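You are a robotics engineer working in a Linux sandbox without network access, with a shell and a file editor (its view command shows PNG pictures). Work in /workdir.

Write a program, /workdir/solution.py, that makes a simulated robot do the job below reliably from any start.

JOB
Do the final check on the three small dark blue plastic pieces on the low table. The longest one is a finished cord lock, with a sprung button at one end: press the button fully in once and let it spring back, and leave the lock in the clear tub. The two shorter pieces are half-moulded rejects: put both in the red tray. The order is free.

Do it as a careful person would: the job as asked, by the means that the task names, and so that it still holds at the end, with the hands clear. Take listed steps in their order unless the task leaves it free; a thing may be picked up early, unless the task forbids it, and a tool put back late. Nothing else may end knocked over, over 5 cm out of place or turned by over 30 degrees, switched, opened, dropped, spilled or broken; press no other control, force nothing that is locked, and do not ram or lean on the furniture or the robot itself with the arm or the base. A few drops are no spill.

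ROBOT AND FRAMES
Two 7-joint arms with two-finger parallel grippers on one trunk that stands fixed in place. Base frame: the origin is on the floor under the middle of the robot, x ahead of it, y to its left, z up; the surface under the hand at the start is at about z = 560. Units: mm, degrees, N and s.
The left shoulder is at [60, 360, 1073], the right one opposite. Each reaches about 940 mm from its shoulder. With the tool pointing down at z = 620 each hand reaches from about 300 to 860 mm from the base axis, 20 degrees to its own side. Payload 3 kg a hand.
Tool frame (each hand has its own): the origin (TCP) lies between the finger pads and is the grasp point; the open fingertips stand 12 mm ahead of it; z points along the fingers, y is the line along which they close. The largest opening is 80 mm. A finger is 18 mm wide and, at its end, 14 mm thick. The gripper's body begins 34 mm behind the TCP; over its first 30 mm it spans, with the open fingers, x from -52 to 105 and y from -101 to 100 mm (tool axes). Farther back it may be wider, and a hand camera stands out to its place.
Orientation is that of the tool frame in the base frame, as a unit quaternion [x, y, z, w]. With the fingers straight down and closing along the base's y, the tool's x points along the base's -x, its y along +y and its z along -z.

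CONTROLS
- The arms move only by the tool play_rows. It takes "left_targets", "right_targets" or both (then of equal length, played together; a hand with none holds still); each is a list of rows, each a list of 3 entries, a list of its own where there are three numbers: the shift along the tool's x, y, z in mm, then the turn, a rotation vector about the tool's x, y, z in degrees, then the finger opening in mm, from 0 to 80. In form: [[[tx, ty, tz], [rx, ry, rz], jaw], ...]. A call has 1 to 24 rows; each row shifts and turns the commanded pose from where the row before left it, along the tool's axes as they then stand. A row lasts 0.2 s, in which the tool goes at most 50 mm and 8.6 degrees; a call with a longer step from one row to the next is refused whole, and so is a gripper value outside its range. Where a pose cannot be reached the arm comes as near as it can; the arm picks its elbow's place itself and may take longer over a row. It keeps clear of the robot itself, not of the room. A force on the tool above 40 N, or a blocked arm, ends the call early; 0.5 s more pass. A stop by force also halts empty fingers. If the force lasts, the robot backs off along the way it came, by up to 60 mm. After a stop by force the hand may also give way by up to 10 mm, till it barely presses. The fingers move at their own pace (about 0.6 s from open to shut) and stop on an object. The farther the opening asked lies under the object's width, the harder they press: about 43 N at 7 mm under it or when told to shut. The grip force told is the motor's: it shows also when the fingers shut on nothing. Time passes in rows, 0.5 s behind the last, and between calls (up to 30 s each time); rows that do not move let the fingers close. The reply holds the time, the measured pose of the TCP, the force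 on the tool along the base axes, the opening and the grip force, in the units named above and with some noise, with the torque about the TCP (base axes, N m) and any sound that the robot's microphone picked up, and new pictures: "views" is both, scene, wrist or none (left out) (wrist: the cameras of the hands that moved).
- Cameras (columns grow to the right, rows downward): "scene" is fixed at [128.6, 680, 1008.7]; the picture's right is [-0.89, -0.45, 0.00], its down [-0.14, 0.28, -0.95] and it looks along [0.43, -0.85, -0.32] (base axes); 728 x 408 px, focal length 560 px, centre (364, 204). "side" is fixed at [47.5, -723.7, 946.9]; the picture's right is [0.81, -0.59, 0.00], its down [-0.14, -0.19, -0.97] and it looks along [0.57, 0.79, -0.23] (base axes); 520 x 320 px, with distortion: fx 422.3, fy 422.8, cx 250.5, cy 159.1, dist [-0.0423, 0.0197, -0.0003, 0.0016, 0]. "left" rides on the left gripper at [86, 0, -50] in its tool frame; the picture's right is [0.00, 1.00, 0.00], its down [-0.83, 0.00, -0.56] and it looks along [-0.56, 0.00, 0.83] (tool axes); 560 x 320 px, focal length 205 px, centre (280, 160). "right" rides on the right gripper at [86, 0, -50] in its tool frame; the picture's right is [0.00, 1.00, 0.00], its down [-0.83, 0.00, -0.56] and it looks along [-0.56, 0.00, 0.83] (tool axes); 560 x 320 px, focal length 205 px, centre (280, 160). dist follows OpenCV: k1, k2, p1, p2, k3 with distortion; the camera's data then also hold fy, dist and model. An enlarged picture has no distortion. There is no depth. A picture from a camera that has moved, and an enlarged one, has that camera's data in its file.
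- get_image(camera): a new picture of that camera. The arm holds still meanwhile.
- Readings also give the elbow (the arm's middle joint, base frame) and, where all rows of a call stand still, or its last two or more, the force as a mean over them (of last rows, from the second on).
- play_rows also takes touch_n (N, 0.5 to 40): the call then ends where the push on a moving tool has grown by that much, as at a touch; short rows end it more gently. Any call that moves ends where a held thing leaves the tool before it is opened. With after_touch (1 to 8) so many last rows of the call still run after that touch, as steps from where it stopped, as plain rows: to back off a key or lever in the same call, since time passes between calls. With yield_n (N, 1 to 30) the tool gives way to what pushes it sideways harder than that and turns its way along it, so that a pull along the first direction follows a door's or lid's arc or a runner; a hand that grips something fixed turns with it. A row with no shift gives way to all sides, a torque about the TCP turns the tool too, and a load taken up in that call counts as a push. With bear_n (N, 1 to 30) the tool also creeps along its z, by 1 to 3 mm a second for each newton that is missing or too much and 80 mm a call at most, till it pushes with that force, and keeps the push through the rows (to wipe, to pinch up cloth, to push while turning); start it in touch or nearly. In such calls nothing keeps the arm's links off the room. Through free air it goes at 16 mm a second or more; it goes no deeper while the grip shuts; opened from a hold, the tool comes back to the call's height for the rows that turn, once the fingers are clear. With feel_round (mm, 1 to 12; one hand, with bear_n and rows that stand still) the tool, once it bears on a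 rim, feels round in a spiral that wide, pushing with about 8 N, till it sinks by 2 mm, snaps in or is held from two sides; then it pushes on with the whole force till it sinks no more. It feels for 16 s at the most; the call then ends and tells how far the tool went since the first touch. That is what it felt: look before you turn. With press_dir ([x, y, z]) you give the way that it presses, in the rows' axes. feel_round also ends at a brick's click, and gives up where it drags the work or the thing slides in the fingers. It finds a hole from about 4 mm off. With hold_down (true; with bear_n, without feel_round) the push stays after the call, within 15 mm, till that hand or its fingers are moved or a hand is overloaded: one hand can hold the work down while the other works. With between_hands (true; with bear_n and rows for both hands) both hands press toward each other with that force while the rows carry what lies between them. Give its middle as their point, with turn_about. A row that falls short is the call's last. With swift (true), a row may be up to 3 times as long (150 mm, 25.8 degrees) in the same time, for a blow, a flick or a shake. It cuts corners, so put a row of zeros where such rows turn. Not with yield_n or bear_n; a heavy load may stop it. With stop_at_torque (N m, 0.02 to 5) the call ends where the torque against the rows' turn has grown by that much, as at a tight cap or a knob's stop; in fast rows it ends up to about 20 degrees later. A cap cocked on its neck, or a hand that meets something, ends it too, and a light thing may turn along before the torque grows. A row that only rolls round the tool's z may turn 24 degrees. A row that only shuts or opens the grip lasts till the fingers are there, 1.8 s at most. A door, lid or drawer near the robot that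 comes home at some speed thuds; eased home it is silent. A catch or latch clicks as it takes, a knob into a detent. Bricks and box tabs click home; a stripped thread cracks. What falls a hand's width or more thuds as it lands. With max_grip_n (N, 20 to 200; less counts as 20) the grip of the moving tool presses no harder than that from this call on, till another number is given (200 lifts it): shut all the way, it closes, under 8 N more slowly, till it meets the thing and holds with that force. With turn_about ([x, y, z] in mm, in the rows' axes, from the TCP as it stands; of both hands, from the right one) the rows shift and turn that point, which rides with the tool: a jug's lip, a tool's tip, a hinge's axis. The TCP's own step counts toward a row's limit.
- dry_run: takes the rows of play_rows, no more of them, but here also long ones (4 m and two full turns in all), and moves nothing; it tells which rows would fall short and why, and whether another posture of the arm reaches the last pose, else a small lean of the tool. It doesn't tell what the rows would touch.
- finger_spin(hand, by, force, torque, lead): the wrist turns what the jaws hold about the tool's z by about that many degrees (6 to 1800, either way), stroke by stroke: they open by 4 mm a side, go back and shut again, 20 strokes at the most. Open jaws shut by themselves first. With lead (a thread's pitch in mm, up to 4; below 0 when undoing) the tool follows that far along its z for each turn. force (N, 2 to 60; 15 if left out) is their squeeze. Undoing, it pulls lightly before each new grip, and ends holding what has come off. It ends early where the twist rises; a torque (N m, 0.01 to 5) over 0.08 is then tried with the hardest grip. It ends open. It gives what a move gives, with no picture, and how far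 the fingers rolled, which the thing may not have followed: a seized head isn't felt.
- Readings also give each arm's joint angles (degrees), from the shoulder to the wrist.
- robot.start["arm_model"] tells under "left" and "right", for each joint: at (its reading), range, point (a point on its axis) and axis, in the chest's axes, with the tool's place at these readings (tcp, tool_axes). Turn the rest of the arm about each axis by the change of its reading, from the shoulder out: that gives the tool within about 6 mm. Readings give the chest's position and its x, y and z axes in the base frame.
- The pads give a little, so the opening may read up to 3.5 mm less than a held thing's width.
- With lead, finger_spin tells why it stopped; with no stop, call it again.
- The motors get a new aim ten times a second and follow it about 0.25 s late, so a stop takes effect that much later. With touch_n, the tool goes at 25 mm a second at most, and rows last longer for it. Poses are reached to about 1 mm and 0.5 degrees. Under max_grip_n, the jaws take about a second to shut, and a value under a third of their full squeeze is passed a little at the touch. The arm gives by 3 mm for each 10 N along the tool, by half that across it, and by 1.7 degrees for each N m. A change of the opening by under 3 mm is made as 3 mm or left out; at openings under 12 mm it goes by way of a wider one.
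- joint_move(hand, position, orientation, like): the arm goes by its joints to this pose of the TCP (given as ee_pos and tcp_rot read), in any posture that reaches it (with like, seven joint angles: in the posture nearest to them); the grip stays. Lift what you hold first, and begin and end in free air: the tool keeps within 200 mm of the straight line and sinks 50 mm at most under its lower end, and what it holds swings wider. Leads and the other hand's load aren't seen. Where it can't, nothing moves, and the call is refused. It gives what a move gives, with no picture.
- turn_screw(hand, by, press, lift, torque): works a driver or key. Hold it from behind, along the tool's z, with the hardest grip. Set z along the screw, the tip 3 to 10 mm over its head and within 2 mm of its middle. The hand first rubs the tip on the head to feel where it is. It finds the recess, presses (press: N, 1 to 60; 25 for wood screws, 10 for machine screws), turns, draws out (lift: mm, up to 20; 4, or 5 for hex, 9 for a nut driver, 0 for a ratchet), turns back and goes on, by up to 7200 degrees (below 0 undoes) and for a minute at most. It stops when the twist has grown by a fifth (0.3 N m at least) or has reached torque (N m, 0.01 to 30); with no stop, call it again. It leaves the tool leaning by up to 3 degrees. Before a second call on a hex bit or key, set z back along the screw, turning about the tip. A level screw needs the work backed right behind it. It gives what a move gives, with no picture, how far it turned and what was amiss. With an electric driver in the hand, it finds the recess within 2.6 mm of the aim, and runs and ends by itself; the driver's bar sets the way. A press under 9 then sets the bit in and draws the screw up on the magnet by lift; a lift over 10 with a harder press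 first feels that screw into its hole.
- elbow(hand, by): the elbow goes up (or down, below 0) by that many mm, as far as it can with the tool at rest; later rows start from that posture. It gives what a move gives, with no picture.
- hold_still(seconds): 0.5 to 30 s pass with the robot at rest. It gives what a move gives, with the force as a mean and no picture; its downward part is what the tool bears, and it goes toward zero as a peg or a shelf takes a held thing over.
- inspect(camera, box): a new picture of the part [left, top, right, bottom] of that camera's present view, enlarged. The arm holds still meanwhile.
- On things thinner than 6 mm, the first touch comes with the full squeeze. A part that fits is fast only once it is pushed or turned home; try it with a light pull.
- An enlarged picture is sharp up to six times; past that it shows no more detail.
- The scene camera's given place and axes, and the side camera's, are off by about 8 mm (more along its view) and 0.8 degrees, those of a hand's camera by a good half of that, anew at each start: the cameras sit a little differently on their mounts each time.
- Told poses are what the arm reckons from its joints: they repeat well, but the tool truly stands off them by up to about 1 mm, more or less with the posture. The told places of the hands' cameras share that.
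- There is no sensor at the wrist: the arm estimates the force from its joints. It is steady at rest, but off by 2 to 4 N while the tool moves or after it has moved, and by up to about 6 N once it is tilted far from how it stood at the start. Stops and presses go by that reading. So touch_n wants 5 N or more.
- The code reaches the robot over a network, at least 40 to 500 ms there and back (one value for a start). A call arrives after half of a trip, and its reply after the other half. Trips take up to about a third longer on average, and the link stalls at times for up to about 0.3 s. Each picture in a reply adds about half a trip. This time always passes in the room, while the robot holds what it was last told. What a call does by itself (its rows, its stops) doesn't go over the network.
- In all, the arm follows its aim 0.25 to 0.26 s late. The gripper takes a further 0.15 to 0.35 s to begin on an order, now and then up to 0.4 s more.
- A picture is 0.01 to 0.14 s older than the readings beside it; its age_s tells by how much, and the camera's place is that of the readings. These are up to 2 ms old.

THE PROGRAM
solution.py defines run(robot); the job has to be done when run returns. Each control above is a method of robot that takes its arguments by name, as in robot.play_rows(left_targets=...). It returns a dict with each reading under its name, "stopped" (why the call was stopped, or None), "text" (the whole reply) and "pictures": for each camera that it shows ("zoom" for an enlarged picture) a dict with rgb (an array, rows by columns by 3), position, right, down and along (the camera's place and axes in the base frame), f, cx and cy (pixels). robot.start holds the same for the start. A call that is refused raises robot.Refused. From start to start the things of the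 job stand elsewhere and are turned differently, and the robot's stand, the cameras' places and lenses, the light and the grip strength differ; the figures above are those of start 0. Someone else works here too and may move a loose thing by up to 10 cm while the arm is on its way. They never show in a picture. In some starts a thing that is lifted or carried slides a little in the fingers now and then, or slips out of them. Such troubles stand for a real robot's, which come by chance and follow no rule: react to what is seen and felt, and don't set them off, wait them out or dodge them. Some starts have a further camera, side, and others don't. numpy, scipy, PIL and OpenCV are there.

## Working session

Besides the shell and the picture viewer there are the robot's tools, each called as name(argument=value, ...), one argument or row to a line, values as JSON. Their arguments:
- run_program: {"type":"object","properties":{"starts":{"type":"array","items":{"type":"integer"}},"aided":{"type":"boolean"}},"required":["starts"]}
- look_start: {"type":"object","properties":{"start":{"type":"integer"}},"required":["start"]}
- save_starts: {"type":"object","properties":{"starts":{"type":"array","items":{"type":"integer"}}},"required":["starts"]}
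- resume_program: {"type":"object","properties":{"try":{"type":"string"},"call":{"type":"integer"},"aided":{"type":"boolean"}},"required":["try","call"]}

Start 0 reads:
time: 0.0
left_ee_pos: [634.9, 187.2, 901.4]
left_tcp_rot: [0.0, 1.0, 0.0, 0.0]
left_ft_force: [0.0, 0.0, 0.0]
left_moment: [0.0, 0.0, 0.0]
left_finger_gap: 80.1
left_grip_force: 0.1
left_joint angles: [11.9, 21.6, 5.0, 116.1, -2.7, 42.4, 18.6]
left_elbow: [247.1, 313.0, 1336.0]
right_ee_pos: [523.1, -191.5, 926.4]
right_tcp_rot: [0.0, 1.0, 0.0, 0.0]
right_ft_force: [0.0, 0.0, 0.0]
right_moment: [0.0, 0.0, 0.0]
right_finger_gap: 80.1
right_grip_force: 0.1
right_joint angles: [14.6, 3.5, 5.4, 138.1, -0.6, 38.4, 20.4]
right_elbow: [156.1, -326.9, 1383.1]
chest position: [-0.0, -0.0, 1072.9]
chest axes: [[1.0, 0.0001, 0.0], [-0.0001, 1.0, 0.0], [0.0, 0.0, 1.0]]
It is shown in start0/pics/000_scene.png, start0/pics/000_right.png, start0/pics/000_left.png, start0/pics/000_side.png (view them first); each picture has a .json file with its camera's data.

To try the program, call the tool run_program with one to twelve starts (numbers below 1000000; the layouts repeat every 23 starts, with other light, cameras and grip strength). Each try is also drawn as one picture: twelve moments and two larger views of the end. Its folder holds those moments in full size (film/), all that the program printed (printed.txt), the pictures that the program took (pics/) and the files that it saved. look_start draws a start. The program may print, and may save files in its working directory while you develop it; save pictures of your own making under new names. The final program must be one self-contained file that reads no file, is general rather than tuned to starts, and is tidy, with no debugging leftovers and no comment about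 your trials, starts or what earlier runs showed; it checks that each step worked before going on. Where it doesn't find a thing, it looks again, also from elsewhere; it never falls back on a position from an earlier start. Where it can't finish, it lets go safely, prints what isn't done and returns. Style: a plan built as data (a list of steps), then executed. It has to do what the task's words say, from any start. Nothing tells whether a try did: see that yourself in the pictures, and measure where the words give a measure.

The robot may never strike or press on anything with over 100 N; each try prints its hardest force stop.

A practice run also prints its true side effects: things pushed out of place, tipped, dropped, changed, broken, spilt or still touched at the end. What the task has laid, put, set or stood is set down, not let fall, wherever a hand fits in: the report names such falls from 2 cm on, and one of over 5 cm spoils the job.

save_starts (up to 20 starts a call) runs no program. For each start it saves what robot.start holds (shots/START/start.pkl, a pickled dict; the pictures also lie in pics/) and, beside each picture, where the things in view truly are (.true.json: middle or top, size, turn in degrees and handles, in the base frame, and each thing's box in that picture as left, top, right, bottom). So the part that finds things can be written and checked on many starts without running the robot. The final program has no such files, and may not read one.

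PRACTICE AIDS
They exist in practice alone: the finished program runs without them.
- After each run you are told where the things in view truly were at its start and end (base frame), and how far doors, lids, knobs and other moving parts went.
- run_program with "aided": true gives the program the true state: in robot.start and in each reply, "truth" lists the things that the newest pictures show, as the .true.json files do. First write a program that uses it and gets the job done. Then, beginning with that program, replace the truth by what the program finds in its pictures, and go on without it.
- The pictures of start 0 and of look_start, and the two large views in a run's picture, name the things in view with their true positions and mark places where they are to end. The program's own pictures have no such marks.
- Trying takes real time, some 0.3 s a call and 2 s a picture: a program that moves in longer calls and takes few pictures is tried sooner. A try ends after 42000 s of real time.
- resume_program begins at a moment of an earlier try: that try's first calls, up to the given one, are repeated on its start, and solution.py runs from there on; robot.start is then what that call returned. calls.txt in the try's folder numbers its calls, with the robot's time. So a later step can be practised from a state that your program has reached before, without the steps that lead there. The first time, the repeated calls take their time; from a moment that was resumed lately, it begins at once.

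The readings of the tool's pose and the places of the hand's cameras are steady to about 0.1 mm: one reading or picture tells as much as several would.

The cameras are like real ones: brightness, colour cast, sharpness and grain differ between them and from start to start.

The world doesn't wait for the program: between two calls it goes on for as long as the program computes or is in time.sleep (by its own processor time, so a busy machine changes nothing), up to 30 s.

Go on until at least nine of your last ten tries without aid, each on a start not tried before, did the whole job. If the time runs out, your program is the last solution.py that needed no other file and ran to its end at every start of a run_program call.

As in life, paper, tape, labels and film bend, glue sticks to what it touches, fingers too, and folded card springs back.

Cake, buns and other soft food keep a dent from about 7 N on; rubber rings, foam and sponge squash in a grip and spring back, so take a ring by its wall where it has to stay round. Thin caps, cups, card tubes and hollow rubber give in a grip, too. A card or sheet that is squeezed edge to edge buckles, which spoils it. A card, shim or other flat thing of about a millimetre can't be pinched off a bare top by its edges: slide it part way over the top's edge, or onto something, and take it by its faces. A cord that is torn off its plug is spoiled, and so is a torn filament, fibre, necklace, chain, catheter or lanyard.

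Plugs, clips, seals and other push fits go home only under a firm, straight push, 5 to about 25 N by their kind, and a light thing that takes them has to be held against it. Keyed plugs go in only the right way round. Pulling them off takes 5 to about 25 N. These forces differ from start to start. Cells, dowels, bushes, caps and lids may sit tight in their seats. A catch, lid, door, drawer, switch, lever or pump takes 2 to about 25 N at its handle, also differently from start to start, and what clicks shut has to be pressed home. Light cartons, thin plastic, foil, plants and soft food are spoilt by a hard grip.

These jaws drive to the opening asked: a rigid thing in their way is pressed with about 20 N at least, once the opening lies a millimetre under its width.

```bash
cd /workdir; ls -laR . | head -60; for f in start0/pics/*.json; do echo $f; cat $f; echo; done; nproc; python3 -V; pip list 2>/dev/null
```

```text
.:
total 16
drwxr-xr-x  4 agent agent 4096 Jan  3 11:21 .
drwxr-xr-x 22 root  root  4096 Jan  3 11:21 ..
drwxr-xr-x  2 agent agent 4096 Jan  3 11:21 pics
drwxr-xr-x  3 agent agent 4096 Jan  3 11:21 start0

./pics:
total 8
drwxr-xr-x 2 agent agent 4096 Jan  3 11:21 .
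drwxr-xr-x 4 agent agent 4096 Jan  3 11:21 ..

./start0:
total 12
drwxr-xr-x 3 agent agent 4096 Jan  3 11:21 .
drwxr-xr-x 4 agent agent 4096 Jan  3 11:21 ..
drwxr-xr-x 2 agent agent 4096 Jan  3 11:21 pics

./start0/pics:
total 1152
drwxr-xr-x 2 agent agent   4096 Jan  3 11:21 .
drwxr-xr-x 3 agent agent   4096 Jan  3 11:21 ..
-rw-r--r-- 1 agent agent    191 Jan  1  1970 000_left.json
-rw-r--r-- 1 agent agent 202732 Jan  1  1970 000_left.png
-rw-r--r-- 1 agent agent    194 Jan  1  1970 000_right.json
-rw-r--r-- 1 agent agent 284943 Jan  1  1970 000_right.png
-rw-r--r-- 1 agent agent    194 Jan  1  1970 000_scene.json
-rw-r--r-- 1 agent agent 421874 Jan  1  1970 000_scene.png
-rw-r--r-- 1 agent agent    273 Jan  1  1970 000_side.json
-rw-r--r-- 1 agent agent 240319 Jan  1  1970 000_side.png
start0/pics/000_left.json
{"position": [549.5, 187.2, 953.0], "right": [-0.0007, 1.0, -0.0004], "down": [0.8258, 0.0008, 0.5638], "along": [0.5638, -0.0, -0.8258], "f": 204.9, "cx": 280.0, "cy": 160.0, "age_s": 0.124}
start0/pics/000_right.json
{"position": [436.5, -192.0, 976.0], "right": [-0.0006, 1.0, -0.0008], "down": [0.8259, 0.0009, 0.5638], "along": [0.5638, -0.0003, -0.826], "f": 204.9, "cx": 280.0, "cy": 160.0, "age_s": 0.109}
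start0/pics/000_scene.json
{"position": [128.6, 680.0, 1008.7], "right": [-0.8927, -0.4507, 0.0], "down": [-0.1438, 0.2848, -0.9477], "along": [0.4272, -0.846, -0.319], "f": 560.5, "cx": 364.0, "cy": 204.0, "age_s": 0.14}
start0/pics/000_side.json
{"position": [47.5, -723.7, 946.9], "right": [0.8075, -0.5899, 0.0], "down": [-0.1363, -0.1866, -0.9729], "along": [0.574, 0.7856, -0.2311], "f": 422.3, "cx": 250.5, "cy": 159.1, "fy": 422.8, "dist": [-0.0423, 0.0197, -0.0003, 0.0016, 0], "model": "radial", "age_s": 0.117}
2
Python 3.13.15
```

View /workdir/start0/pics/000_scene.png

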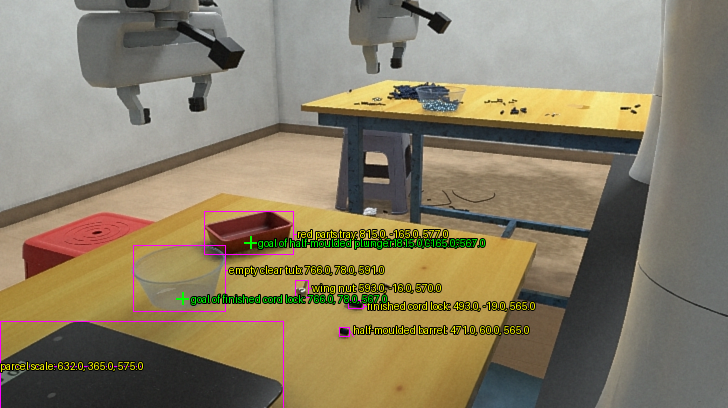

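View /workdir/start0/pics/000_right.png

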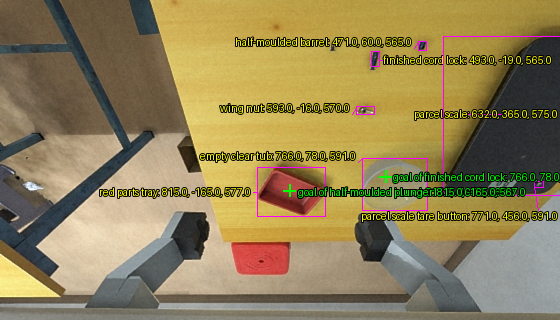

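View /workdir/start0/pics/000_left.png

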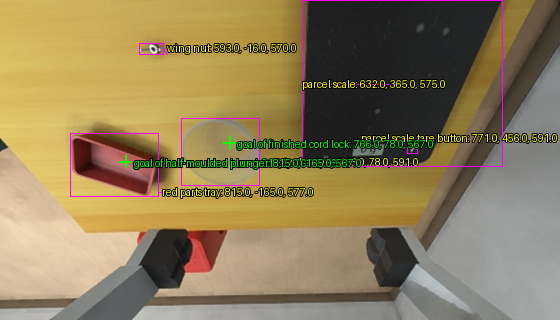

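View /workdir/start0/pics/000_side.png

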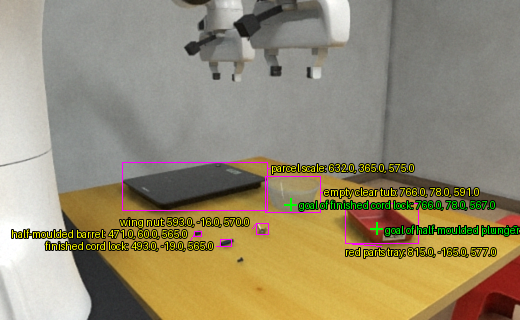

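save_starts(
  starts=[0,1,2,3,4,5,6,7,8,9,10,11],
)

```text
shots/0: start.pkl, pics/000_scene.true.json, pics/000_right.true.json, pics/000_left.true.json, pics/000_side.true.json
shots/1: start.pkl, pics/000_scene.true.json, pics/000_right.true.json, pics/000_left.true.json, pics/000_side.true.json
shots/2: start.pkl, pics/000_scene.true.json, pics/000_right.true.json, pics/000_left.true.json, pics/000_side.true.json
shots/3: start.pkl, pics/000_scene.true.json, pics/000_right.true.json, pics/000_left.true.json, pics/000_side.true.json
shots/4: start.pkl, pics/000_scene.true.json, pics/000_right.true.json, pics/000_left.true.json, pics/000_side.true.json
shots/5: start.pkl, pics/000_scene.true.json, pics/000_right.true.json, pics/000_left.true.json, pics/000_side.true.json
shots/6: start.pkl, pics/000_scene.true.json, pics/000_right.true.json, pics/000_left.true.json, pics/000_side.true.json
shots/7: start.pkl, pics/000_scene.true.json, pics/000_right.true.json, pics/000_left.true.json, pics/000_side.true.json
shots/8: start.pkl, pics/000_scene.true.json, pics/000_right.true.json, pics/000_left.true.json, pics/000_side.true.json
shots/9: start.pkl, pics/000_scene.true.json, pics/000_right.true.json, pics/000_left.true.json, pics/000_side.true.json
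shots/10: start.pkl, pics/000_scene.true.json, pics/000_right.true.json, pics/000_left.true.json, pics/000_side.true.json
shots/11: start.pkl, pics/000_scene.true.json, pics/000_right.true.json, pics/000_left.true.json, pics/000_side.true.json
```

```bash
cd /workdir; ls shots/0 shots/0/pics; cat shots/0/pics/000_scene.true.json; echo; cat shots/0/pics/000_right.true.json; python3 -c "
import pickle
d=pickle.load(open('shots/0/start.pkl','rb'))
for k,v in d.items():
    if k=='pictures':
        for c,p in v.items(): print(c,{a:(b if a!='rgb' else b.shape) for a,b in p.items()})
    else: print(k,repr(v))
"
```

```text
shots/0:
pics
start.pkl

shots/0/pics:
000_left.json
000_left.png
000_left.true.json
000_right.json
000_right.png
000_right.true.json
000_scene.json
000_scene.png
000_scene.true.json
000_side.json
000_side.png
000_side.true.json
{"time_s": 0.0, "things": [{"name": "finished cord lock", "centre": [493.0, -19.0, 565.0], "size": [10.0, 10.0, 24.0], "yaw": 92.0, "tilt": 90, "foot_top_z": [560.0, 570.0], "box": [348, 300, 363, 308]}, {"name": "empty clear tub", "centre": [766.0, 78.0, 591.0], "size": [140.0, 140.0, 62.0], "yaw": -69.0, "tilt": 0, "foot_top_z": [560.0, 622.0], "box": [133, 245, 225, 311]}, {"name": "half-moulded barrel", "centre": [471.0, 60.0, 565.0], "size": [10.0, 10.0, 14.0], "yaw": 92.0, "tilt": 90, "foot_top_z": [560.0, 570.0], "box": [339, 327, 349, 336]}, {"name": "red parts tray", "centre": [815.0, -165.0, 577.0], "size": [150.0, 105.0, 35.0], "yaw": 63.0, "tilt": 0, "foot_top_z": [560.0, 595.0], "box": [204, 211, 293, 254]}, {"name": "parcel scale", "centre": [632.0, 365.0, 575.0], "size": [270.0, 360.0, 30.0], "yaw": 92.0, "tilt": 0, "foot_top_z": [560.0, 590.0], "box": [0, 321, 283, 408]}, {"name": "wing nut", "centre": [593.0, -16.0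, 570.0], "size": [38.0, 12.0, 19.0], "yaw": 92.0, "tilt": 0, "foot_top_z": [560.0, 579.0], "box": [295, 280, 308, 297]}, {"name": "parcel scale tare button", "centre": [771.0, 456.0, 591.0], "handles": [[771.0, 456.0, 593.0]], "moves": "slides", "axis": [0.0, 0.0, -1.0], "now": -0.0, "shut_open": [0.0, 2.0]}]}
{"time_s": 0.0, "things": [{"name": "finished cord lock", "centre": [493.0, -19.0, 565.0], "size": [10.0, 10.0, 24.0], "yaw": 92.0, "tilt": 90, "foot_top_z": [560.0, 570.0], "box": [371, 51, 379, 66]}, {"name": "empty clear tub", "centre": [766.0, 78.0, 591.0], "size": [140.0, 140.0, 62.0], "yaw": -69.0, "tilt": 0, "foot_top_z": [560.0, 622.0], "box": [362, 158, 427, 210]}, {"name": "half-moulded barrel", "centre": [471.0, 60.0, 565.0], "size": [10.0, 10.0, 14.0], "yaw": 92.0, "tilt": 90, "foot_top_z": [560.0, 570.0], "box": [418, 41, 426, 50]}, {"name": "red parts tray", "centre": [815.0, -165.0, 577.0], "size": [150.0, 105.0, 35.0], "yaw": 63.0, "tilt": 0, "foot_top_z": [560.0, 595.0], "box": [257, 167, 325, 216]}, {"name": "parcel scale", "centre": [632.0, 365.0, 575.0], "size": [270.0, 360.0, 30.0], "yaw": 92.0, "tilt": 0, "foot_top_z": [560.0, 590.0], "box": [443, 36, 560, 195]}, {"name": "wing nut", "centre": [593.0, -16.0, 570.0], "size": [38.0, 12.0, 19.0], "yaw": 92.0, "tilt": 0, "foot_top_z": [560.0, 579.0], "box": [356, 106, 374, 114]}, {"name": "parcel scale tare button", "centre": [771.0, 456.0, 591.0], "handles": [[771.0, 456.0, 593.0]], "moves": "slides", "axis": [0.0, 0.0, -1.0], "now": -0.0, "shut_open": [0.0, 2.0], "box": [534, 181, 543, 187]}]}stopped None
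text 'time: 0.0\nleft_ee_pos: [634.9, 187.2, 901.4]\nleft_tcp_rot: [0.0, 1.0, 0.0, 0.0]\nleft_ft_force: [0.0, 0.0, 0.0]\nleft_moment: [0.0, 0.0, 0.0]\nleft_finger_gap: 80.1\nleft_grip_force: 0.1\nleft_joint angles: [11.9, 21.6, 5.0, 116.1, -2.7, 42.4, 18.6]\nleft_elbow: [247.1, 313.0, 1336.0]\nright_ee_pos: [523.1, -191.5, 926.4]\nright_tcp_rot: [0.0, 1.0, 0.0, 0.0]\nright_ft_force: [0.0, 0.0, 0.0]\nright_moment: [0.0, 0.0, 0.0]\nright_finger_gap: 80.1\nright_grip_force: 0.1\nright_joint angles: [14.6, 3.5, 5.4, 138.1, -0.6, 38.4, 20.4]\nright_elbow: [156.1, -326.9, 1383.1]\nchest position: [-0.0, -0.0, 1072.9]\nchest axes: [[1.0, 0.0001, 0.0], [-0.0001, 1.0, 0.0], [0.0, 0.0, 1.0]]'
time 0.0
left_ee_pos [634.9, 187.2, 901.4]
left_tcp_rot [0.0, 1.0, 0.0, 0.0]
left_ft_force [0.0, 0.0, 0.0]
left_moment [0.0, 0.0, 0.0]
left_finger_gap 80.1
left_grip_force 0.1
left_joint angles [11.9, 21.6, 5.0, 116.1, -2.7, 42.4, 18.6]
left_elbow [247.1, 313.0, 1336.0]
right_ee_pos [523.1, -191.5, 926.4]
right_tcp_rot [0.0, 1.0, 0.0, 0.0]
right_ft_force [0.0, 0.0, 0.0]
right_moment [0.0, 0.0, 0.0]
right_finger_gap 80.1
right_grip_force 0.1
right_joint angles [14.6, 3.5, 5.4, 138.1, -0.6, 38.4, 20.4]
right_elbow [156.1, -326.9, 1383.1]
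chest position [-0.0, -0.0, 1072.9]
chest axes [[1.0, 0.0001, 0.0], [-0.0001, 1.0, 0.0], [0.0, 0.0, 1.0]]
scene {'position': array([ 128.6,  680. , 1008.7]), 'right': array([-0.8927, -0.4507,  0.    ]), 'down': array([-0.1438,  0.2848, -0.9477]), 'along': array([ 0.4272, -0.846 , -0.319 ]), 'f': 560.5, 'cx': 364.0, 'cy': 204.0, 'age_s': 0.14, 'rgb': (408, 728, 3)}
right {'position': array([ 436.5, -192. ,  976. ]), 'right': array([-6.e-04,  1.e+00, -8.e-04]), 'down': array([0.8259, 0.0009, 0.5638]), 'along': array([ 5.638e-01, -3.000e-04, -8.260e-01]), 'f': 204.9, 'cx': 280.0, 'cy': 160.0, 'age_s': 0.109, 'rgb': (320, 560, 3)}
left {'position': array([549.5, 187.2, 953. ]), 'right': array([-7.e-04,  1.e+00, -4.e-04]), 'down': array([8.258e-01, 8.000e-04, 5.638e-01]), 'along': array([ 0.5638, -0.    , -0.8258]), 'f': 204.9, 'cx': 280.0, 'cy': 160.0, 'age_s': 0.124, 'rgb': (320, 560, 3)}
side {'position': array([  47.5, -723.7,  946.9]), 'right': array([ 0.8075, -0.5899,  0.    ]), 'down': array([-0.1363, -0.1866, -0.9729]), 'along': array([ 0.574 ,  0.7856, -0.2311]), 'f': 422.3, 'cx': 250.5, 'cy': 159.1, 'fy': 422.8, 'dist': array([-0.0423,  0.0197, -0.0003,  0.0016,  0.    ]), 'model': 'radial', 'age_s': 0.117, 'rgb': (320, 520, 3)}
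arm_model {'left': {'at': [11.92, 21.62, 4.98, 116.09, -2.71, 42.41, 18.56], 'range': [[-164.0, 164.0], [-99.0, 99.0], [-164.0, 164.0], [6.0, 174.0], [-164.0, 164.0], [-33.0, 179.0], [-209.0, 119.0]], 'point': [[60.0, 360.0, 0.0], [60.0, 360.0, 0.0], [173.9, 336.0, 293.8], [247.2, 313.2, 263.5], [551.6, 215.2, 35.4], [551.6, 215.2, 35.4], [635.0, 187.2, -71.6]], 'axis': [[0.0, 0.0, -1.0], [0.2065, 0.9785, 0.0], [-0.3606, 0.0761, -0.9296], [0.2846, 0.9581, -0.032], [-0.6392, 0.2145, 0.7386], [0.3181, 0.9481, -0.0001], [0.0004, -0.0001, 1.0]], 'slides': [False, False, False, False, False, False, False], 'tcp': [635.0, 187.2, -171.6], 'tool_axes': [[-1.0, -0.0002, 0.0004], [-0.0002, 1.0, 0.0001], [-0.0004, 0.0001, -1.0]]}, 'right': {'at': [14.55, 3.53, 5.41, 138.14, -0.56, 38.35, 20.37], 'range': [[-164.0, 164.0], [-99.0, 99.0], [-164.0, 164.0], [6.0, 174.0], [-164.0, 164.0], [-33.0, 179.0], [-209.0, 119.0]], 'point': [[60.0, -360.0, 0.0], [60.0, -360.0, 0.0], [78.8, -355.1, 315.4], [156.2, -327.0, 310.3], [440.5, -222.3, 60.4], [440.5, -222.3, 60.4], [523.0, -191.6, -46.6]], 'axis': [[0.0, 0.0, 1.0], [-0.2513, 0.9679, 0.0], [0.0596, 0.0155, 0.9981], [-0.3412, 0.94, 0.0058], [0.5816, 0.216, -0.7843], [-0.3484, 0.9374, -0.0002], [0.0, -0.0003, -1.0]], 'slides': [False, False, False, False, False, False, False], 'tcp': [523.0, -191.7, -146.6], 'tool_axes': [[-1.0, -0.0002, 0.0], [-0.0002, 1.0, -0.0003], [0.0, -0.0003, -1.0]]}}
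```

save_starts(
  starts=[12,13,14,15,16,17,18,19,20,21,22],
)

```text
shots/12: start.pkl, pics/000_scene.true.json, pics/000_right.true.json, pics/000_left.true.json, pics/000_side.true.json
shots/13: start.pkl, pics/000_scene.true.json, pics/000_right.true.json, pics/000_left.true.json, pics/000_side.true.json
shots/14: start.pkl, pics/000_scene.true.json, pics/000_right.true.json, pics/000_left.true.json, pics/000_side.true.json
shots/15: start.pkl, pics/000_scene.true.json, pics/000_right.true.json, pics/000_left.true.json, pics/000_side.true.json
shots/16: start.pkl, pics/000_scene.true.json, pics/000_right.true.json, pics/000_left.true.json, pics/000_side.true.json
shots/17: start.pkl, pics/000_scene.true.json, pics/000_right.true.json, pics/000_left.true.json, pics/000_side.true.json
shots/18: start.pkl, pics/000_scene.true.json, pics/000_right.true.json, pics/000_left.true.json, pics/000_side.true.json
shots/19: start.pkl, pics/000_scene.true.json, pics/000_right.true.json, pics/000_left.true.json, pics/000_side.true.json
shots/20: start.pkl, pics/000_scene.true.json, pics/000_right.true.json, pics/000_left.true.json, pics/000_side.true.json
shots/21: start.pkl, pics/000_scene.true.json, pics/000_right.true.json, pics/000_left.true.json, pics/000_side.true.json
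shots/22: start.pkl, pics/000_scene.true.json, pics/000_right.true.json, pics/000_left.true.json, pics/000_side.true.json
```

```bash
cd /workdir; cat > lst.py <<'E'
import json,glob,pickle,sys
for s in range(23):
    try: d=pickle.load(open(f'shots/{s}/start.pkl','rb'))
    except Exception as e: continue
    th={}
    for f in glob.glob(f'shots/{s}/pics/*.true.json'):
        for t in json.load(open(f))['things']: th[t['name']]=t
    print('---',s,d['left_ee_pos'],d['right_ee_pos'],d['left_tcp_rot'],d['right_tcp_rot'],list(d['pictures']), d['pictures']['left']['f'], d['pictures']['scene']['position'])
    for n,t in sorted(th.items()):
        print('   ',n,t['centre'],t.get('size'),t.get('yaw'),t.get('tilt'),t.get('foot_top_z'),{k:v for k,v in t.items() if k not in('name','centre','size','yaw','tilt','foot_top_z','box')} or '')
E
python3 lst.py
```

```text
--- 0 [634.9, 187.2, 901.4] [523.1, -191.5, 926.4] [0.0, 1.0, 0.0, 0.0] [0.0, 1.0, 0.0, 0.0] ['scene', 'right', 'left', 'side'] 204.9 [ 128.6  680.  1008.7]
    empty clear tub [766.0, 78.0, 591.0] [140.0, 140.0, 62.0] -69.0 0 [560.0, 622.0] 
    finished cord lock [493.0, -19.0, 565.0] [10.0, 10.0, 24.0] 92.0 90 [560.0, 570.0] 
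    half-moulded barrel [471.0, 60.0, 565.0] [10.0, 10.0, 14.0] 92.0 90 [560.0, 570.0] 
    parcel scale [632.0, 365.0, 575.0] [270.0, 360.0, 30.0] 92.0 0 [560.0, 590.0] 
    parcel scale tare button [771.0, 456.0, 591.0] None None None None {'handles': [[771.0, 456.0, 593.0]], 'moves': 'slides', 'axis': [0.0, 0.0, -1.0], 'now': -0.0, 'shut_open': [0.0, 2.0]}
    red parts tray [815.0, -165.0, 577.0] [150.0, 105.0, 35.0] 63.0 0 [560.0, 595.0] 
    wing nut [593.0, -16.0, 570.0] [38.0, 12.0, 19.0] 92.0 0 [560.0, 579.0] 
--- 1 [567.8, 181.4, 894.2] [467.5, -315.2, 915.5] [0.0, 1.0, 0.0, 0.0] [-0.001, 1.0, 0.0, 0.0] ['scene', 'right', 'left', 'side'] 204.9 [ 681.3   86.5 1504. ]
    cord lock button [470.0, -52.0, 565.0] None None None None {'moves': 'slides', 'axis': [-1.0, 0.1, 0.0], 'now': -0.0, 'shut_open': [0.0, 5.0]}
    empty clear tub [727.0, 53.0, 591.0] [140.0, 140.0, 62.0] 144.0 0 [560.0, 622.0] 
    finished cord lock [458.0, -51.0, 565.0] [10.0, 10.0, 24.0] 85.0 90 [560.0, 570.0] 
    half-moulded barrel [446.0, 30.0, 565.0] [10.0, 10.0, 14.0] 85.0 90 [560.0, 570.0] 
    parcel scale [644.0, 313.0, 575.0] [270.0, 360.0, 30.0] 85.0 0 [560.0, 590.0] 
    parcel scale tare button [794.0, 386.0, 591.0] None None None None {'handles': [[794.0, 386.0, 593.0]], 'moves': 'slides', 'axis': [0.0, 0.0, -1.0], 'now': -0.0, 'shut_open': [0.0, 2.0]}
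    red parts tray [657.0, -163.0, 577.0] [150.0, 105.0, 35.0] 175.0 0 [560.0, 595.0] 
    wing nut [558.0, -61.0, 570.0] [38.0, 12.0, 19.0] 85.0 0 [560.0, 579.0] 
--- 2 [633.9, 217.5, 923.6] [607.1, -289.5, 877.5] [0.0, 1.0, 0.0, 0.0] [0.0, 1.0, 0.0, 0.0] ['scene', 'right', 'left', 'side'] 204.9 [ 413.9  552.2 1246. ]
    cord lock button [531.0, 15.0, 565.0] None None None None {'moves': 'slides', 'axis': [-1.0, -0.07, 0.0], 'now': -0.0, 'shut_open': [0.0, 5.0]}
    empty clear tub [788.0, 108.0, 591.0] [140.0, 140.0, 62.0] -175.0 0 [560.0, 622.0] 
    finished cord lock [520.0, 14.0, 565.0] [10.0, 10.0, 24.0] 94.0 90 [560.0, 570.0] 
    half-moulded barrel [495.0, 92.0, 565.0] [10.0, 10.0, 14.0] 94.0 90 [560.0, 570.0] 
    half-moulded plunger [505.0, -67.0, 563.0] [8.0, 8.0, 12.0] 94.0 83 [559.0, 568.0] 
    parcel scale [645.0, 403.0, 575.0] [270.0, 360.0, 30.0] 94.0 0 [560.0, 590.0] 
    red parts tray [721.0, -136.0, 577.0] [150.0, 105.0, 35.0] 94.0 0 [560.0, 595.0] 
    wing nut [620.0, 21.0, 570.0] [38.0, 12.0, 19.0] 94.0 0 [560.0, 579.0] 
--- 3 [558.8, 246.3, 852.3] [551.8, -221.3, 924.2] [0.0, 1.0, 0.0, 0.0] [0.001, 1.0, 0.001, 0.0] ['scene', 'right', 'left', 'side'] 204.9 [ 341.   -88.1 1614. ]
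    cord lock button [472.0, 27.0, 565.0] None None None None {'moves': 'slides', 'axis': [-1.0, -0.06, 0.0], 'now': -0.0, 'shut_open': [0.0, 5.0]}
    empty clear tub [714.0, 98.0, 591.0] [140.0, 140.0, 62.0] -84.0 0 [560.0, 622.0] 
    finished cord lock [461.0, 26.0, 565.0] [10.0, 10.0, 24.0] 93.0 90 [560.0, 570.0] 
    half-moulded plunger [446.0, -55.0, 563.0] [8.0, 8.0, 12.0] 93.0 83 [559.0, 568.0] 
    parcel scale [589.0, 414.0, 575.0] [270.0, 360.0, 30.0] 93.0 0 [560.0, 590.0] 
    parcel scale tare button [726.0, 509.0, 591.0] None None None None {'handles': [[726.0, 509.0, 593.0]], 'moves': 'slides', 'axis': [0.0, 0.0, -1.0], 'now': -0.0, 'shut_open': [0.0, 2.0]}
    red parts tray [824.0, -93.0, 577.0] [150.0, 105.0, 35.0] -51.0 0 [560.0, 595.0] 
    wing nut [561.0, 32.0, 570.0] [38.0, 12.0, 19.0] 93.0 0 [560.0, 579.0] 
--- 4 [534.6, 349.2, 923.6] [575.5, -223.0, 917.9] [0.002, 1.0, 0.001, -0.001] [0.0, 1.0, 0.0, 0.0] ['scene', 'right', 'left', 'side'] 204.9 [ 540.3  181.5 1563.4]
    cord lock button [483.0, 83.0, 565.0] None None None None {'moves': 'slides', 'axis': [-1.0, -0.1, 0.0], 'now': -0.0, 'shut_open': [0.0, 5.0]}
    empty clear tub [664.0, 204.0, 591.0] [140.0, 140.0, 62.0] 1.0 0 [560.0, 622.0] 
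    finished cord lock [471.0, 82.0, 565.0] [10.0, 10.0, 24.0] 96.0 90 [560.0, 570.0] 
    half-moulded barrel [444.0, 160.0, 565.0] [10.0, 10.0, 14.0] 96.0 90 [560.0, 570.0] 
    half-moulded plunger [459.0, 1.0, 563.0] [8.0, 8.0, 12.0] 96.0 83 [559.0, 568.0] 
    parcel scale [584.0, 475.0, 575.0] [270.0, 360.0, 30.0] 96.0 0 [560.0, 590.0] 
    parcel scale tare button [717.0, 575.0, 591.0] None None None None {'handles': [[717.0, 575.0, 593.0]], 'moves': 'slides', 'axis': [0.0, 0.0, -1.0], 'now': -0.0, 'shut_open': [0.0, 2.0]}
    red parts tray [603.0, -130.0, 577.0] [150.0, 105.0, 35.0] 121.0 0 [560.0, 595.0] 
    wing nut [571.0, 92.0, 570.0] [38.0, 12.0, 19.0] 96.0 0 [560.0, 579.0] 
--- 5 [529.6, 180.8, 905.9] [536.9, -293.1, 860.3] [0.0, 1.0, 0.0, -0.001] [-0.002, 1.0, 0.0, 0.0] ['scene', 'right', 'left', 'side'] 204.9 [1039.6  475.9  974.1]
    cord lock button [511.0, -30.0, 565.0] None None None None {'moves': 'slides', 'axis': [-0.99, 0.11, 0.0], 'now': -0.0, 'shut_open': [0.0, 5.0]}
    empty clear tub [701.0, 80.0, 591.0] [140.0, 140.0, 62.0] 92.0 0 [560.0, 622.0] 
    finished cord lock [500.0, -29.0, 565.0] [10.0, 10.0, 24.0] 84.0 90 [560.0, 570.0] 
    half-moulded barrel [488.0, 53.0, 565.0] [10.0, 10.0, 14.0] 84.0 90 [560.0, 570.0] 
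    half-moulded plunger [471.0, -106.0, 563.0] [8.0, 8.0, 12.0] 84.0 83 [559.0, 568.0] 
    parcel scale [689.0, 333.0, 575.0] [270.0, 360.0, 30.0] 84.0 0 [560.0, 590.0] 
    red parts tray [586.0, -250.0, 577.0] [150.0, 105.0, 35.0] 20.0 0 [560.0, 595.0] 
    wing nut [599.0, -39.0, 570.0] [38.0, 12.0, 19.0] 84.0 0 [560.0, 579.0] 
--- 6 [616.4, 120.8, 889.3] [530.5, -333.4, 840.0] [0.0, 1.0, 0.0, 0.0] [-0.001, 1.0, 0.0, 0.0] ['scene', 'right', 'left', 'side'] 204.9 [885.8 605.7 885. ]
    cord lock button [551.0, -43.0, 565.0] None None None None {'moves': 'slides', 'axis': [-1.0, 0.08, 0.0], 'now': -0.0, 'shut_open': [0.0, 5.0]}
    empty clear tub [809.0, -26.0, 591.0] [140.0, 140.0, 62.0] -104.0 0 [560.0, 622.0] 
    finished cord lock [540.0, -42.0, 565.0] [10.0, 10.0, 24.0] 85.0 90 [560.0, 570.0] 
    half-moulded barrel [527.0, 39.0, 565.0] [10.0, 10.0, 14.0] 85.0 90 [560.0, 570.0] 
    half-moulded plunger [514.0, -120.0, 563.0] [8.0, 8.0, 12.0] 85.0 83 [559.0, 568.0] 
    parcel scale [721.0, 324.0, 575.0] [270.0, 360.0, 30.0] 85.0 0 [560.0, 590.0] 
    red parts tray [705.0, -230.0, 577.0] [150.0, 105.0, 35.0] 79.0 0 [560.0, 595.0] 
    wing nut [640.0, -50.0, 570.0] [38.0, 12.0, 19.0] 85.0 0 [560.0, 579.0] 
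--- 7 [567.8, 342.9, 902.5] [613.1, -236.2, 928.0] [0.0, 1.0, 0.0, 0.0] [0.0, 1.0, 0.0, 0.0] ['scene', 'right', 'left', 'side'] 204.9 [ 277.1  830.5 1005.7]
    cord lock button [461.0, 74.0, 565.0] None None None None {'moves': 'slides', 'axis': [-1.0, -0.09, 0.0], 'now': -0.0, 'shut_open': [0.0, 5.0]}
    empty clear tub [689.0, 148.0, 591.0] [140.0, 140.0, 62.0] 171.0 0 [560.0, 622.0] 
    finished cord lock [450.0, 73.0, 565.0] [10.0, 10.0, 24.0] 95.0 90 [560.0, 570.0] 
    half-moulded barrel [423.0, 151.0, 565.0] [10.0, 10.0, 14.0] 95.0 90 [560.0, 570.0] 
    half-moulded plunger [438.0, -8.0, 563.0] [8.0, 8.0, 12.0] 95.0 83 [559.0, 568.0] 
    parcel scale [565.0, 465.0, 575.0] [270.0, 360.0, 30.0] 95.0 0 [560.0, 590.0] 
    parcel scale tare button [698.0, 565.0, 591.0] None None None None {'handles': [[698.0, 565.0, 593.0]], 'moves': 'slides', 'axis': [0.0, 0.0, -1.0], 'now': -0.0, 'shut_open': [0.0, 2.0]}
    red parts tray [760.0, -69.0, 577.0] [150.0, 105.0, 35.0] -82.0 0 [560.0, 595.0] 
    wing nut [550.0, 82.0, 570.0] [38.0, 12.0, 19.0] 95.0 0 [560.0, 579.0] 
--- 8 [479.5, 295.0, 915.3] [542.9, -233.0, 907.2] [0.002, 1.0, 0.001, 0.0] [0.0, 1.0, 0.0, 0.0] ['scene', 'right', 'left', 'side'] 204.9 [ 306.4  792.2 1003.7]
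    cord lock button [508.0, 38.0, 565.0] None None None None {'moves': 'slides', 'axis': [-0.99, -0.12, 0.0], 'now': -0.0, 'shut_open': [0.0, 5.0]}
    empty clear tub [734.0, 174.0, 591.0] [140.0, 140.0, 62.0] 61.0 0 [560.0, 622.0] 
    finished cord lock [496.0, 37.0, 565.0] [10.0, 10.0, 24.0] 97.0 90 [560.0, 570.0] 
    half-moulded barrel [467.0, 114.0, 565.0] [10.0, 10.0, 14.0] 97.0 90 [560.0, 570.0] 
    half-moulded plunger [486.0, -45.0, 563.0] [8.0, 8.0, 12.0] 97.0 83 [559.0, 568.0] 
    parcel scale [601.0, 432.0, 575.0] [270.0, 360.0, 30.0] 97.0 0 [560.0, 590.0] 
    red parts tray [770.0, -85.0, 577.0] [150.0, 105.0, 35.0] 93.0 0 [560.0, 595.0] 
    wing nut [596.0, 48.0, 570.0] [38.0, 12.0, 19.0] 97.0 0 [560.0, 579.0] 
--- 9 [524.9, 335.3, 910.8] [605.1, -158.5, 863.0] [0.003, 1.0, 0.001, 0.001] [-0.001, 1.0, 0.0, 0.0] ['scene', 'right', 'left', 'side'] 204.9 [224.  856.2 943.8]
    cord lock button [517.0, 62.0, 565.0] None None None None {'moves': 'slides', 'axis': [-1.0, -0.03, 0.0], 'now': -0.0, 'shut_open': [0.0, 5.0]}
    empty clear tub [577.0, 215.0, 591.0] [140.0, 140.0, 62.0] 1.0 0 [560.0, 622.0] 
    finished cord lock [505.0, 62.0, 565.0] [10.0, 10.0, 24.0] 92.0 90 [560.0, 570.0] 
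    half-moulded barrel [483.0, 142.0, 565.0] [10.0, 10.0, 14.0] 92.0 90 [560.0, 570.0] 
    half-moulded plunger [487.0, -18.0, 563.0] [8.0, 8.0, 12.0] 92.0 83 [559.0, 568.0] 
    parcel scale [645.0, 446.0, 575.0] [270.0, 360.0, 30.0] 92.0 0 [560.0, 590.0] 
    red parts tray [713.0, -123.0, 577.0] [150.0, 105.0, 35.0] 176.0 0 [560.0, 595.0] 
    wing nut [605.0, 65.0, 570.0] [38.0, 12.0, 19.0] 92.0 0 [560.0, 579.0] 
--- 10 [616.1, 293.2, 918.7] [556.2, -198.4, 885.8] [-0.001, 1.0, 0.0, 0.0] [-0.001, 1.0, 0.0, 0.0] ['scene', 'right', 'left', 'side'] 204.9 [363.7 860.5 977.6]
    cord lock button [479.0, 58.0, 565.0] None None None None {'moves': 'slides', 'axis': [-1.0, -0.03, 0.0], 'now': -0.0, 'shut_open': [0.0, 5.0]}
    empty clear tub [626.0, 193.0, 591.0] [140.0, 140.0, 62.0] 97.0 0 [560.0, 622.0] 
    finished cord lock [468.0, 58.0, 565.0] [10.0, 10.0, 24.0] 92.0 90 [560.0, 570.0] 
    half-moulded barrel [446.0, 137.0, 565.0] [10.0, 10.0, 14.0] 92.0 90 [560.0, 570.0] 
    half-moulded plunger [450.0, -23.0, 563.0] [8.0, 8.0, 12.0] 92.0 83 [559.0, 568.0] 
    parcel scale [608.0, 442.0, 575.0] [270.0, 360.0, 30.0] 92.0 0 [560.0, 590.0] 
    parcel scale tare button [747.0, 533.0, 591.0] None None None None {'handles': [[747.0, 533.0, 593.0]], 'moves': 'slides', 'axis': [0.0, 0.0, -1.0], 'now': -0.0, 'shut_open': [0.0, 2.0]}
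    red parts tray [706.0, -131.0, 577.0] [150.0, 105.0, 35.0] 32.0 0 [560.0, 595.0] 
    wing nut [568.0, 61.0, 570.0] [38.0, 12.0, 19.0] 92.0 0 [560.0, 579.0] 
--- 11 [584.4, 282.8, 858.5] [520.5, -284.6, 845.9] [0.0, 1.0, 0.0, 0.0] [0.0, 1.0, 0.0, 0.0] ['scene', 'right', 'left', 'side'] 204.9 [701.6 815.6 896.6]
    cord lock button [464.0, 8.0, 565.0] None None None None {'moves': 'slides', 'axis': [-1.0, -0.08, 0.0], 'now': -0.0, 'shut_open': [0.0, 5.0]}
    empty clear tub [693.0, 64.0, 591.0] [140.0, 140.0, 62.0] -161.0 0 [560.0, 622.0] 
    finished cord lock [453.0, 7.0, 565.0] [10.0, 10.0, 24.0] 95.0 90 [560.0, 570.0] 
    half-moulded barrel [426.0, 86.0, 565.0] [10.0, 10.0, 14.0] 95.0 90 [560.0, 570.0] 
    half-moulded plunger [439.0, -74.0, 563.0] [8.0, 8.0, 12.0] 95.0 83 [559.0, 568.0] 
    parcel scale [572.0, 398.0, 575.0] [270.0, 360.0, 30.0] 95.0 0 [560.0, 590.0] 
    parcel scale tare button [707.0, 496.0, 591.0] None None None None {'handles': [[707.0, 496.0, 593.0]], 'moves': 'slides', 'axis': [0.0, 0.0, -1.0], 'now': -0.0, 'shut_open': [0.0, 2.0]}
    red parts tray [714.0, -137.0, 577.0] [150.0, 105.0, 35.0] 52.0 0 [560.0, 595.0] 
    wing nut [552.0, 15.0, 570.0] [38.0, 12.0, 19.0] 95.0 0 [560.0, 579.0] 
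--- 12 [632.9, 289.9, 865.1] [598.8, -207.9, 908.7] [0.0, 1.0, 0.0, 0.0] [0.0, 1.0, 0.0, 0.0] ['scene', 'right', 'left', 'side'] 204.9 [7.6380e+02 1.0000e+00 1.5086e+03]
    cord lock button [508.0, 69.0, 565.0] None None None None {'moves': 'slides', 'axis': [-0.99, -0.1, 0.0], 'now': -0.0, 'shut_open': [0.0, 5.0]}
    empty clear tub [703.0, 224.0, 591.0] [140.0, 140.0, 62.0] -61.0 0 [560.0, 622.0] 
    finished cord lock [497.0, 67.0, 565.0] [10.0, 10.0, 24.0] 96.0 90 [560.0, 570.0] 
    half-moulded barrel [469.0, 145.0, 565.0] [10.0, 10.0, 14.0] 96.0 90 [560.0, 570.0] 
    parcel scale [608.0, 461.0, 575.0] [270.0, 360.0, 30.0] 96.0 0 [560.0, 590.0] 
    parcel scale tare button [741.0, 562.0, 591.0] None None None None {'handles': [[741.0, 562.0, 593.0]], 'moves': 'slides', 'axis': [0.0, 0.0, -1.0], 'now': -0.0, 'shut_open': [0.0, 2.0]}
    red parts tray [675.0, -107.0, 577.0] [150.0, 105.0, 35.0] -87.0 0 [560.0, 595.0] 
    wing nut [597.0, 77.0, 570.0] [38.0, 12.0, 19.0] 96.0 0 [560.0, 579.0] 
--- 13 [534.1, 166.2, 879.4] [615.5, -298.4, 898.0] [0.003, 1.0, 0.001, 0.0] [0.003, 1.0, 0.0, -0.001] ['scene', 'right', 'left', 'side'] 204.9 [ 339.8 -226.  1532.6]
    cord lock button [516.0, 12.0, 565.0] None None None None {'moves': 'slides', 'axis': [-1.0, 0.03, 0.0], 'now': -0.0, 'shut_open': [0.0, 5.0]}
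    empty clear tub [704.0, 46.0, 591.0] [140.0, 140.0, 62.0] 176.0 0 [560.0, 622.0] 
    finished cord lock [504.0, 12.0, 565.0] [10.0, 10.0, 24.0] 88.0 90 [560.0, 570.0] 
    half-moulded barrel [487.0, 92.0, 565.0] [10.0, 10.0, 14.0] 88.0 90 [560.0, 570.0] 
    half-moulded plunger [482.0, -67.0, 563.0] [8.0, 8.0, 12.0] 88.0 83 [559.0, 568.0] 
    parcel scale [665.0, 387.0, 575.0] [270.0, 360.0, 30.0] 88.0 0 [560.0, 590.0] 
    red parts tray [785.0, -141.0, 577.0] [150.0, 105.0, 35.0] 2.0 0 [560.0, 595.0] 
    wing nut [604.0, 9.0, 570.0] [38.0, 12.0, 19.0] 88.0 0 [560.0, 579.0] 
--- 14 [620.9, 300.2, 876.0] [534.7, -178.5, 914.3] [0.0, 1.0, 0.0, 0.0] [-0.001, 1.0, 0.0, -0.001] ['scene', 'right', 'left', 'side'] 204.9 [ 57.  709.2 983. ]
    empty clear tub [719.0, 189.0, 591.0] [140.0, 140.0, 62.0] 21.0 0 [560.0, 622.0] 
    finished cord lock [495.0, 94.0, 565.0] [10.0, 10.0, 24.0] 97.0 90 [560.0, 570.0] 
    half-moulded barrel [465.0, 171.0, 565.0] [10.0, 10.0, 14.0] 97.0 90 [560.0, 570.0] 
    half-moulded plunger [484.0, 13.0, 563.0] [8.0, 8.0, 12.0] 97.0 83 [559.0, 568.0] 
    parcel scale [598.0, 489.0, 575.0] [270.0, 360.0, 30.0] 97.0 0 [560.0, 590.0] 
    parcel scale tare button [729.0, 593.0, 591.0] None None None None {'handles': [[729.0, 593.0, 593.0]], 'moves': 'slides', 'axis': [0.0, 0.0, -1.0], 'now': -0.0, 'shut_open': [0.0, 2.0]}
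    red parts tray [749.0, -120.0, 577.0] [150.0, 105.0, 35.0] 68.0 0 [560.0, 595.0] 
    wing nut [594.0, 106.0, 570.0] [38.0, 12.0, 19.0] 97.0 0 [560.0, 579.0] 
--- 15 [482.1, 221.9, 918.2] [502.0, -243.7, 927.0] [0.0, 1.0, 0.0, 0.0] [-0.002, 1.0, 0.0, 0.001] ['scene', 'right', 'left', 'side'] 204.9 [877.2 637.  899.6]
    empty clear tub [678.0, 121.0, 591.0] [140.0, 140.0, 62.0] -89.0 0 [560.0, 622.0] 
    finished cord lock [510.0, -5.0, 565.0] [10.0, 10.0, 24.0] 84.0 90 [560.0, 570.0] 
    half-moulded barrel [499.0, 76.0, 565.0] [10.0, 10.0, 14.0] 84.0 90 [560.0, 570.0] 
    half-moulded plunger [481.0, -83.0, 563.0] [8.0, 8.0, 12.0] 84.0 83 [559.0, 568.0] 
    parcel scale [700.0, 356.0, 575.0] [270.0, 360.0, 30.0] 84.0 0 [560.0, 590.0] 
    red parts tray [553.0, -209.0, 577.0] [150.0, 105.0, 35.0] 151.0 0 [560.0, 595.0] 
    wing nut [609.0, -16.0, 570.0] [38.0, 12.0, 19.0] 84.0 0 [560.0, 579.0] 
--- 16 [567.6, 214.7, 894.2] [638.8, -262.4, 844.5] [0.0, 1.0, 0.0, 0.0] [0.0, 1.0, 0.0, 0.0] ['scene', 'right', 'left', 'side'] 204.9 [ 974.4  333.  1200.6]
    cord lock button [529.0, -23.0, 565.0] None None None None {'moves': 'slides', 'axis': [-0.99, 0.11, 0.0], 'now': -0.0, 'shut_open': [0.0, 5.0]}
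    empty clear tub [678.0, 89.0, 591.0] [140.0, 140.0, 62.0] -113.0 0 [560.0, 622.0] 
    finished cord lock [518.0, -21.0, 565.0] [10.0, 10.0, 24.0] 84.0 90 [560.0, 570.0] 
    half-moulded barrel [507.0, 60.0, 565.0] [10.0, 10.0, 14.0] 84.0 90 [560.0, 570.0] 
    half-moulded plunger [489.0, -99.0, 563.0] [8.0, 8.0, 12.0] 84.0 83 [559.0, 568.0] 
    parcel scale [710.0, 339.0, 575.0] [270.0, 360.0, 30.0] 84.0 0 [560.0, 590.0] 
    red parts tray [386.0, -218.0, 577.0] [150.0, 105.0, 35.0] -88.0 0 [560.0, 595.0] 
    wing nut [618.0, -33.0, 570.0] [38.0, 12.0, 19.0] 84.0 0 [560.0, 579.0] 
--- 17 [484.4, 279.1, 860.6] [582.2, -175.1, 897.8] [0.0, 1.0, 0.0, 0.0] [0.001, 1.0, 0.0, 0.0] ['scene', 'right', 'left', 'side'] 204.9 [ 87.7 764.7 914. ]
    cord lock button [504.0, 32.0, 565.0] None None None None {'moves': 'slides', 'axis': [-1.0, -0.01, 0.0], 'now': -0.0, 'shut_open': [0.0, 5.0]}
    empty clear tub [593.0, 143.0, 591.0] [140.0, 140.0, 62.0] -176.0 0 [560.0, 622.0] 
    finished cord lock [492.0, 32.0, 565.0] [10.0, 10.0, 24.0] 91.0 90 [560.0, 570.0] 
    half-moulded barrel [471.0, 111.0, 565.0] [10.0, 10.0, 14.0] 91.0 90 [560.0, 570.0] 
    half-moulded plunger [473.0, -49.0, 563.0] [8.0, 8.0, 12.0] 91.0 83 [559.0, 568.0] 
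    parcel scale [638.0, 413.0, 575.0] [270.0, 360.0, 30.0] 91.0 0 [560.0, 590.0] 
    red parts tray [785.0, -145.0, 577.0] [150.0, 105.0, 35.0] -34.0 0 [560.0, 595.0] 
    wing nut [592.0, 33.0, 570.0] [38.0, 12.0, 19.0] 91.0 0 [560.0, 579.0] 
--- 18 [644.0, 224.4, 847.0] [614.5, -276.9, 839.7] [0.0, 1.0, 0.0, 0.0] [0.0, 1.0, 0.0, 0.0] ['scene', 'right', 'left', 'side'] 204.9 [ 816.8  -17.9 1538.9]
    empty clear tub [690.0, 59.0, 591.0] [140.0, 140.0, 62.0] -97.0 0 [560.0, 622.0] 
    finished cord lock [490.0, -17.0, 565.0] [10.0, 10.0, 24.0] 91.0 90 [560.0, 570.0] 
    half-moulded barrel [469.0, 63.0, 565.0] [10.0, 10.0, 14.0] 91.0 90 [560.0, 570.0] 
    parcel scale [635.0, 365.0, 575.0] [270.0, 360.0, 30.0] 91.0 0 [560.0, 590.0] 
    parcel scale tare button [776.0, 454.0, 591.0] None None None None {'handles': [[776.0, 454.0, 593.0]], 'moves': 'slides', 'axis': [0.0, 0.0, -1.0], 'now': -0.0, 'shut_open': [0.0, 2.0]}
    red parts tray [719.0, -196.0, 577.0] [150.0, 105.0, 35.0] -177.0 0 [560.0, 595.0] 
    wing nut [590.0, -16.0, 570.0] [38.0, 12.0, 19.0] 91.0 0 [560.0, 579.0] 
--- 19 [462.0, 316.0, 914.5] [565.4, -130.2, 910.2] [0.0, 1.0, 0.0, 0.001] [0.0, 1.0, 0.0, 0.0] ['scene', 'right', 'left', 'side'] 204.9 [1038.6  510.1  904.4]
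    cord lock button [457.0, 91.0, 565.0] None None None None {'moves': 'slides', 'axis': [-1.0, -0.09, 0.0], 'now': -0.0, 'shut_open': [0.0, 5.0]}
    empty clear tub [653.0, 172.0, 591.0] [140.0, 140.0, 62.0] -90.0 0 [560.0, 622.0] 
    finished cord lock [446.0, 90.0, 565.0] [10.0, 10.0, 24.0] 95.0 90 [560.0, 570.0] 
    half-moulded barrel [419.0, 168.0, 565.0] [10.0, 10.0, 14.0] 95.0 90 [560.0, 570.0] 
    half-moulded plunger [433.0, 9.0, 563.0] [8.0, 8.0, 12.0] 95.0 83 [559.0, 568.0] 
    parcel scale [560.0, 482.0, 575.0] [270.0, 360.0, 30.0] 95.0 0 [560.0, 590.0] 
    red parts tray [396.0, -131.0, 577.0] [150.0, 105.0, 35.0] -29.0 0 [560.0, 595.0] 
    wing nut [546.0, 99.0, 570.0] [38.0, 12.0, 19.0] 95.0 0 [560.0, 579.0] 
--- 20 [517.8, 211.2, 893.0] [536.7, -301.9, 939.6] [0.001, 1.0, 0.0, 0.0] [0.0, 1.0, 0.0, 0.0] ['scene', 'right', 'left', 'side'] 204.9 [ 730.   113.2 1610.4]
    empty clear tub [602.0, 105.0, 591.0] [140.0, 140.0, 62.0] 175.0 0 [560.0, 622.0] 
    finished cord lock [498.0, -34.0, 565.0] [10.0, 10.0, 24.0] 92.0 90 [560.0, 570.0] 
    half-moulded barrel [476.0, 45.0, 565.0] [10.0, 10.0, 14.0] 92.0 90 [560.0, 570.0] 
    half-moulded plunger [480.0, -115.0, 563.0] [8.0, 8.0, 12.0] 92.0 83 [559.0, 568.0] 
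    parcel scale [637.0, 350.0, 575.0] [270.0, 360.0, 30.0] 92.0 0 [560.0, 590.0] 
    red parts tray [803.0, -208.0, 577.0] [150.0, 105.0, 35.0] -22.0 0 [560.0, 595.0] 
    wing nut [598.0, -32.0, 570.0] [38.0, 12.0, 19.0] 92.0 0 [560.0, 579.0] 
--- 21 [540.6, 270.2, 887.9] [557.5, -207.3, 896.5] [0.001, 1.0, 0.0, 0.0] [0.001, 1.0, 0.0, 0.0] ['scene', 'right', 'left', 'side'] 204.9 [304.1 845.  964.8]
    cord lock button [473.0, 61.0, 565.0] None None None None {'moves': 'slides', 'axis': [-1.0, -0.09, 0.0], 'now': -0.0, 'shut_open': [0.0, 5.0]}
    empty clear tub [715.0, 189.0, 591.0] [140.0, 140.0, 62.0] 115.0 0 [560.0, 622.0] 
    finished cord lock [461.0, 60.0, 565.0] [10.0, 10.0, 24.0] 95.0 90 [560.0, 570.0] 
    half-moulded barrel [434.0, 138.0, 565.0] [10.0, 10.0, 14.0] 95.0 90 [560.0, 570.0] 
    half-moulded plunger [449.0, -22.0, 563.0] [8.0, 8.0, 12.0] 95.0 83 [559.0, 568.0] 
    parcel scale [576.0, 452.0, 575.0] [270.0, 360.0, 30.0] 95.0 0 [560.0, 590.0] 
    parcel scale tare button [709.0, 552.0, 591.0] None None None None {'handles': [[709.0, 552.0, 593.0]], 'moves': 'slides', 'axis': [0.0, 0.0, -1.0], 'now': -0.0, 'shut_open': [0.0, 2.0]}
    red parts tray [816.0, -58.0, 577.0] [150.0, 105.0, 35.0] -21.0 0 [560.0, 595.0] 
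    wing nut [561.0, 69.0, 570.0] [38.0, 12.0, 19.0] 95.0 0 [560.0, 579.0] 
--- 22 [506.3, 183.6, 897.0] [608.0, -236.2, 879.7] [-0.001, 1.0, 0.0, 0.0] [0.0, 1.0, 0.001, 0.0] ['scene', 'right', 'left', 'side'] 204.9 [ 895.2  609.8 1054.6]
    empty clear tub [730.0, 59.0, 591.0] [140.0, 140.0, 62.0] -3.0 0 [560.0, 622.0] 
    finished cord lock [465.0, 0.0, 565.0] [10.0, 10.0, 24.0] 86.0 90 [560.0, 570.0] 
    half-moulded barrel [450.0, 81.0, 565.0] [10.0, 10.0, 14.0] 86.0 90 [560.0, 570.0] 
    half-moulded plunger [440.0, -78.0, 563.0] [8.0, 8.0, 12.0] 86.0 83 [559.0, 568.0] 
    parcel scale [638.0, 370.0, 575.0] [270.0, 360.0, 30.0] 86.0 0 [560.0, 590.0] 
    red parts tray [712.0, -132.0, 577.0] [150.0, 105.0, 35.0] 88.0 0 [560.0, 595.0] 
    wing nut [565.0, -6.0, 570.0] [38.0, 12.0, 19.0] 86.0 0 [560.0, 579.0] 
```

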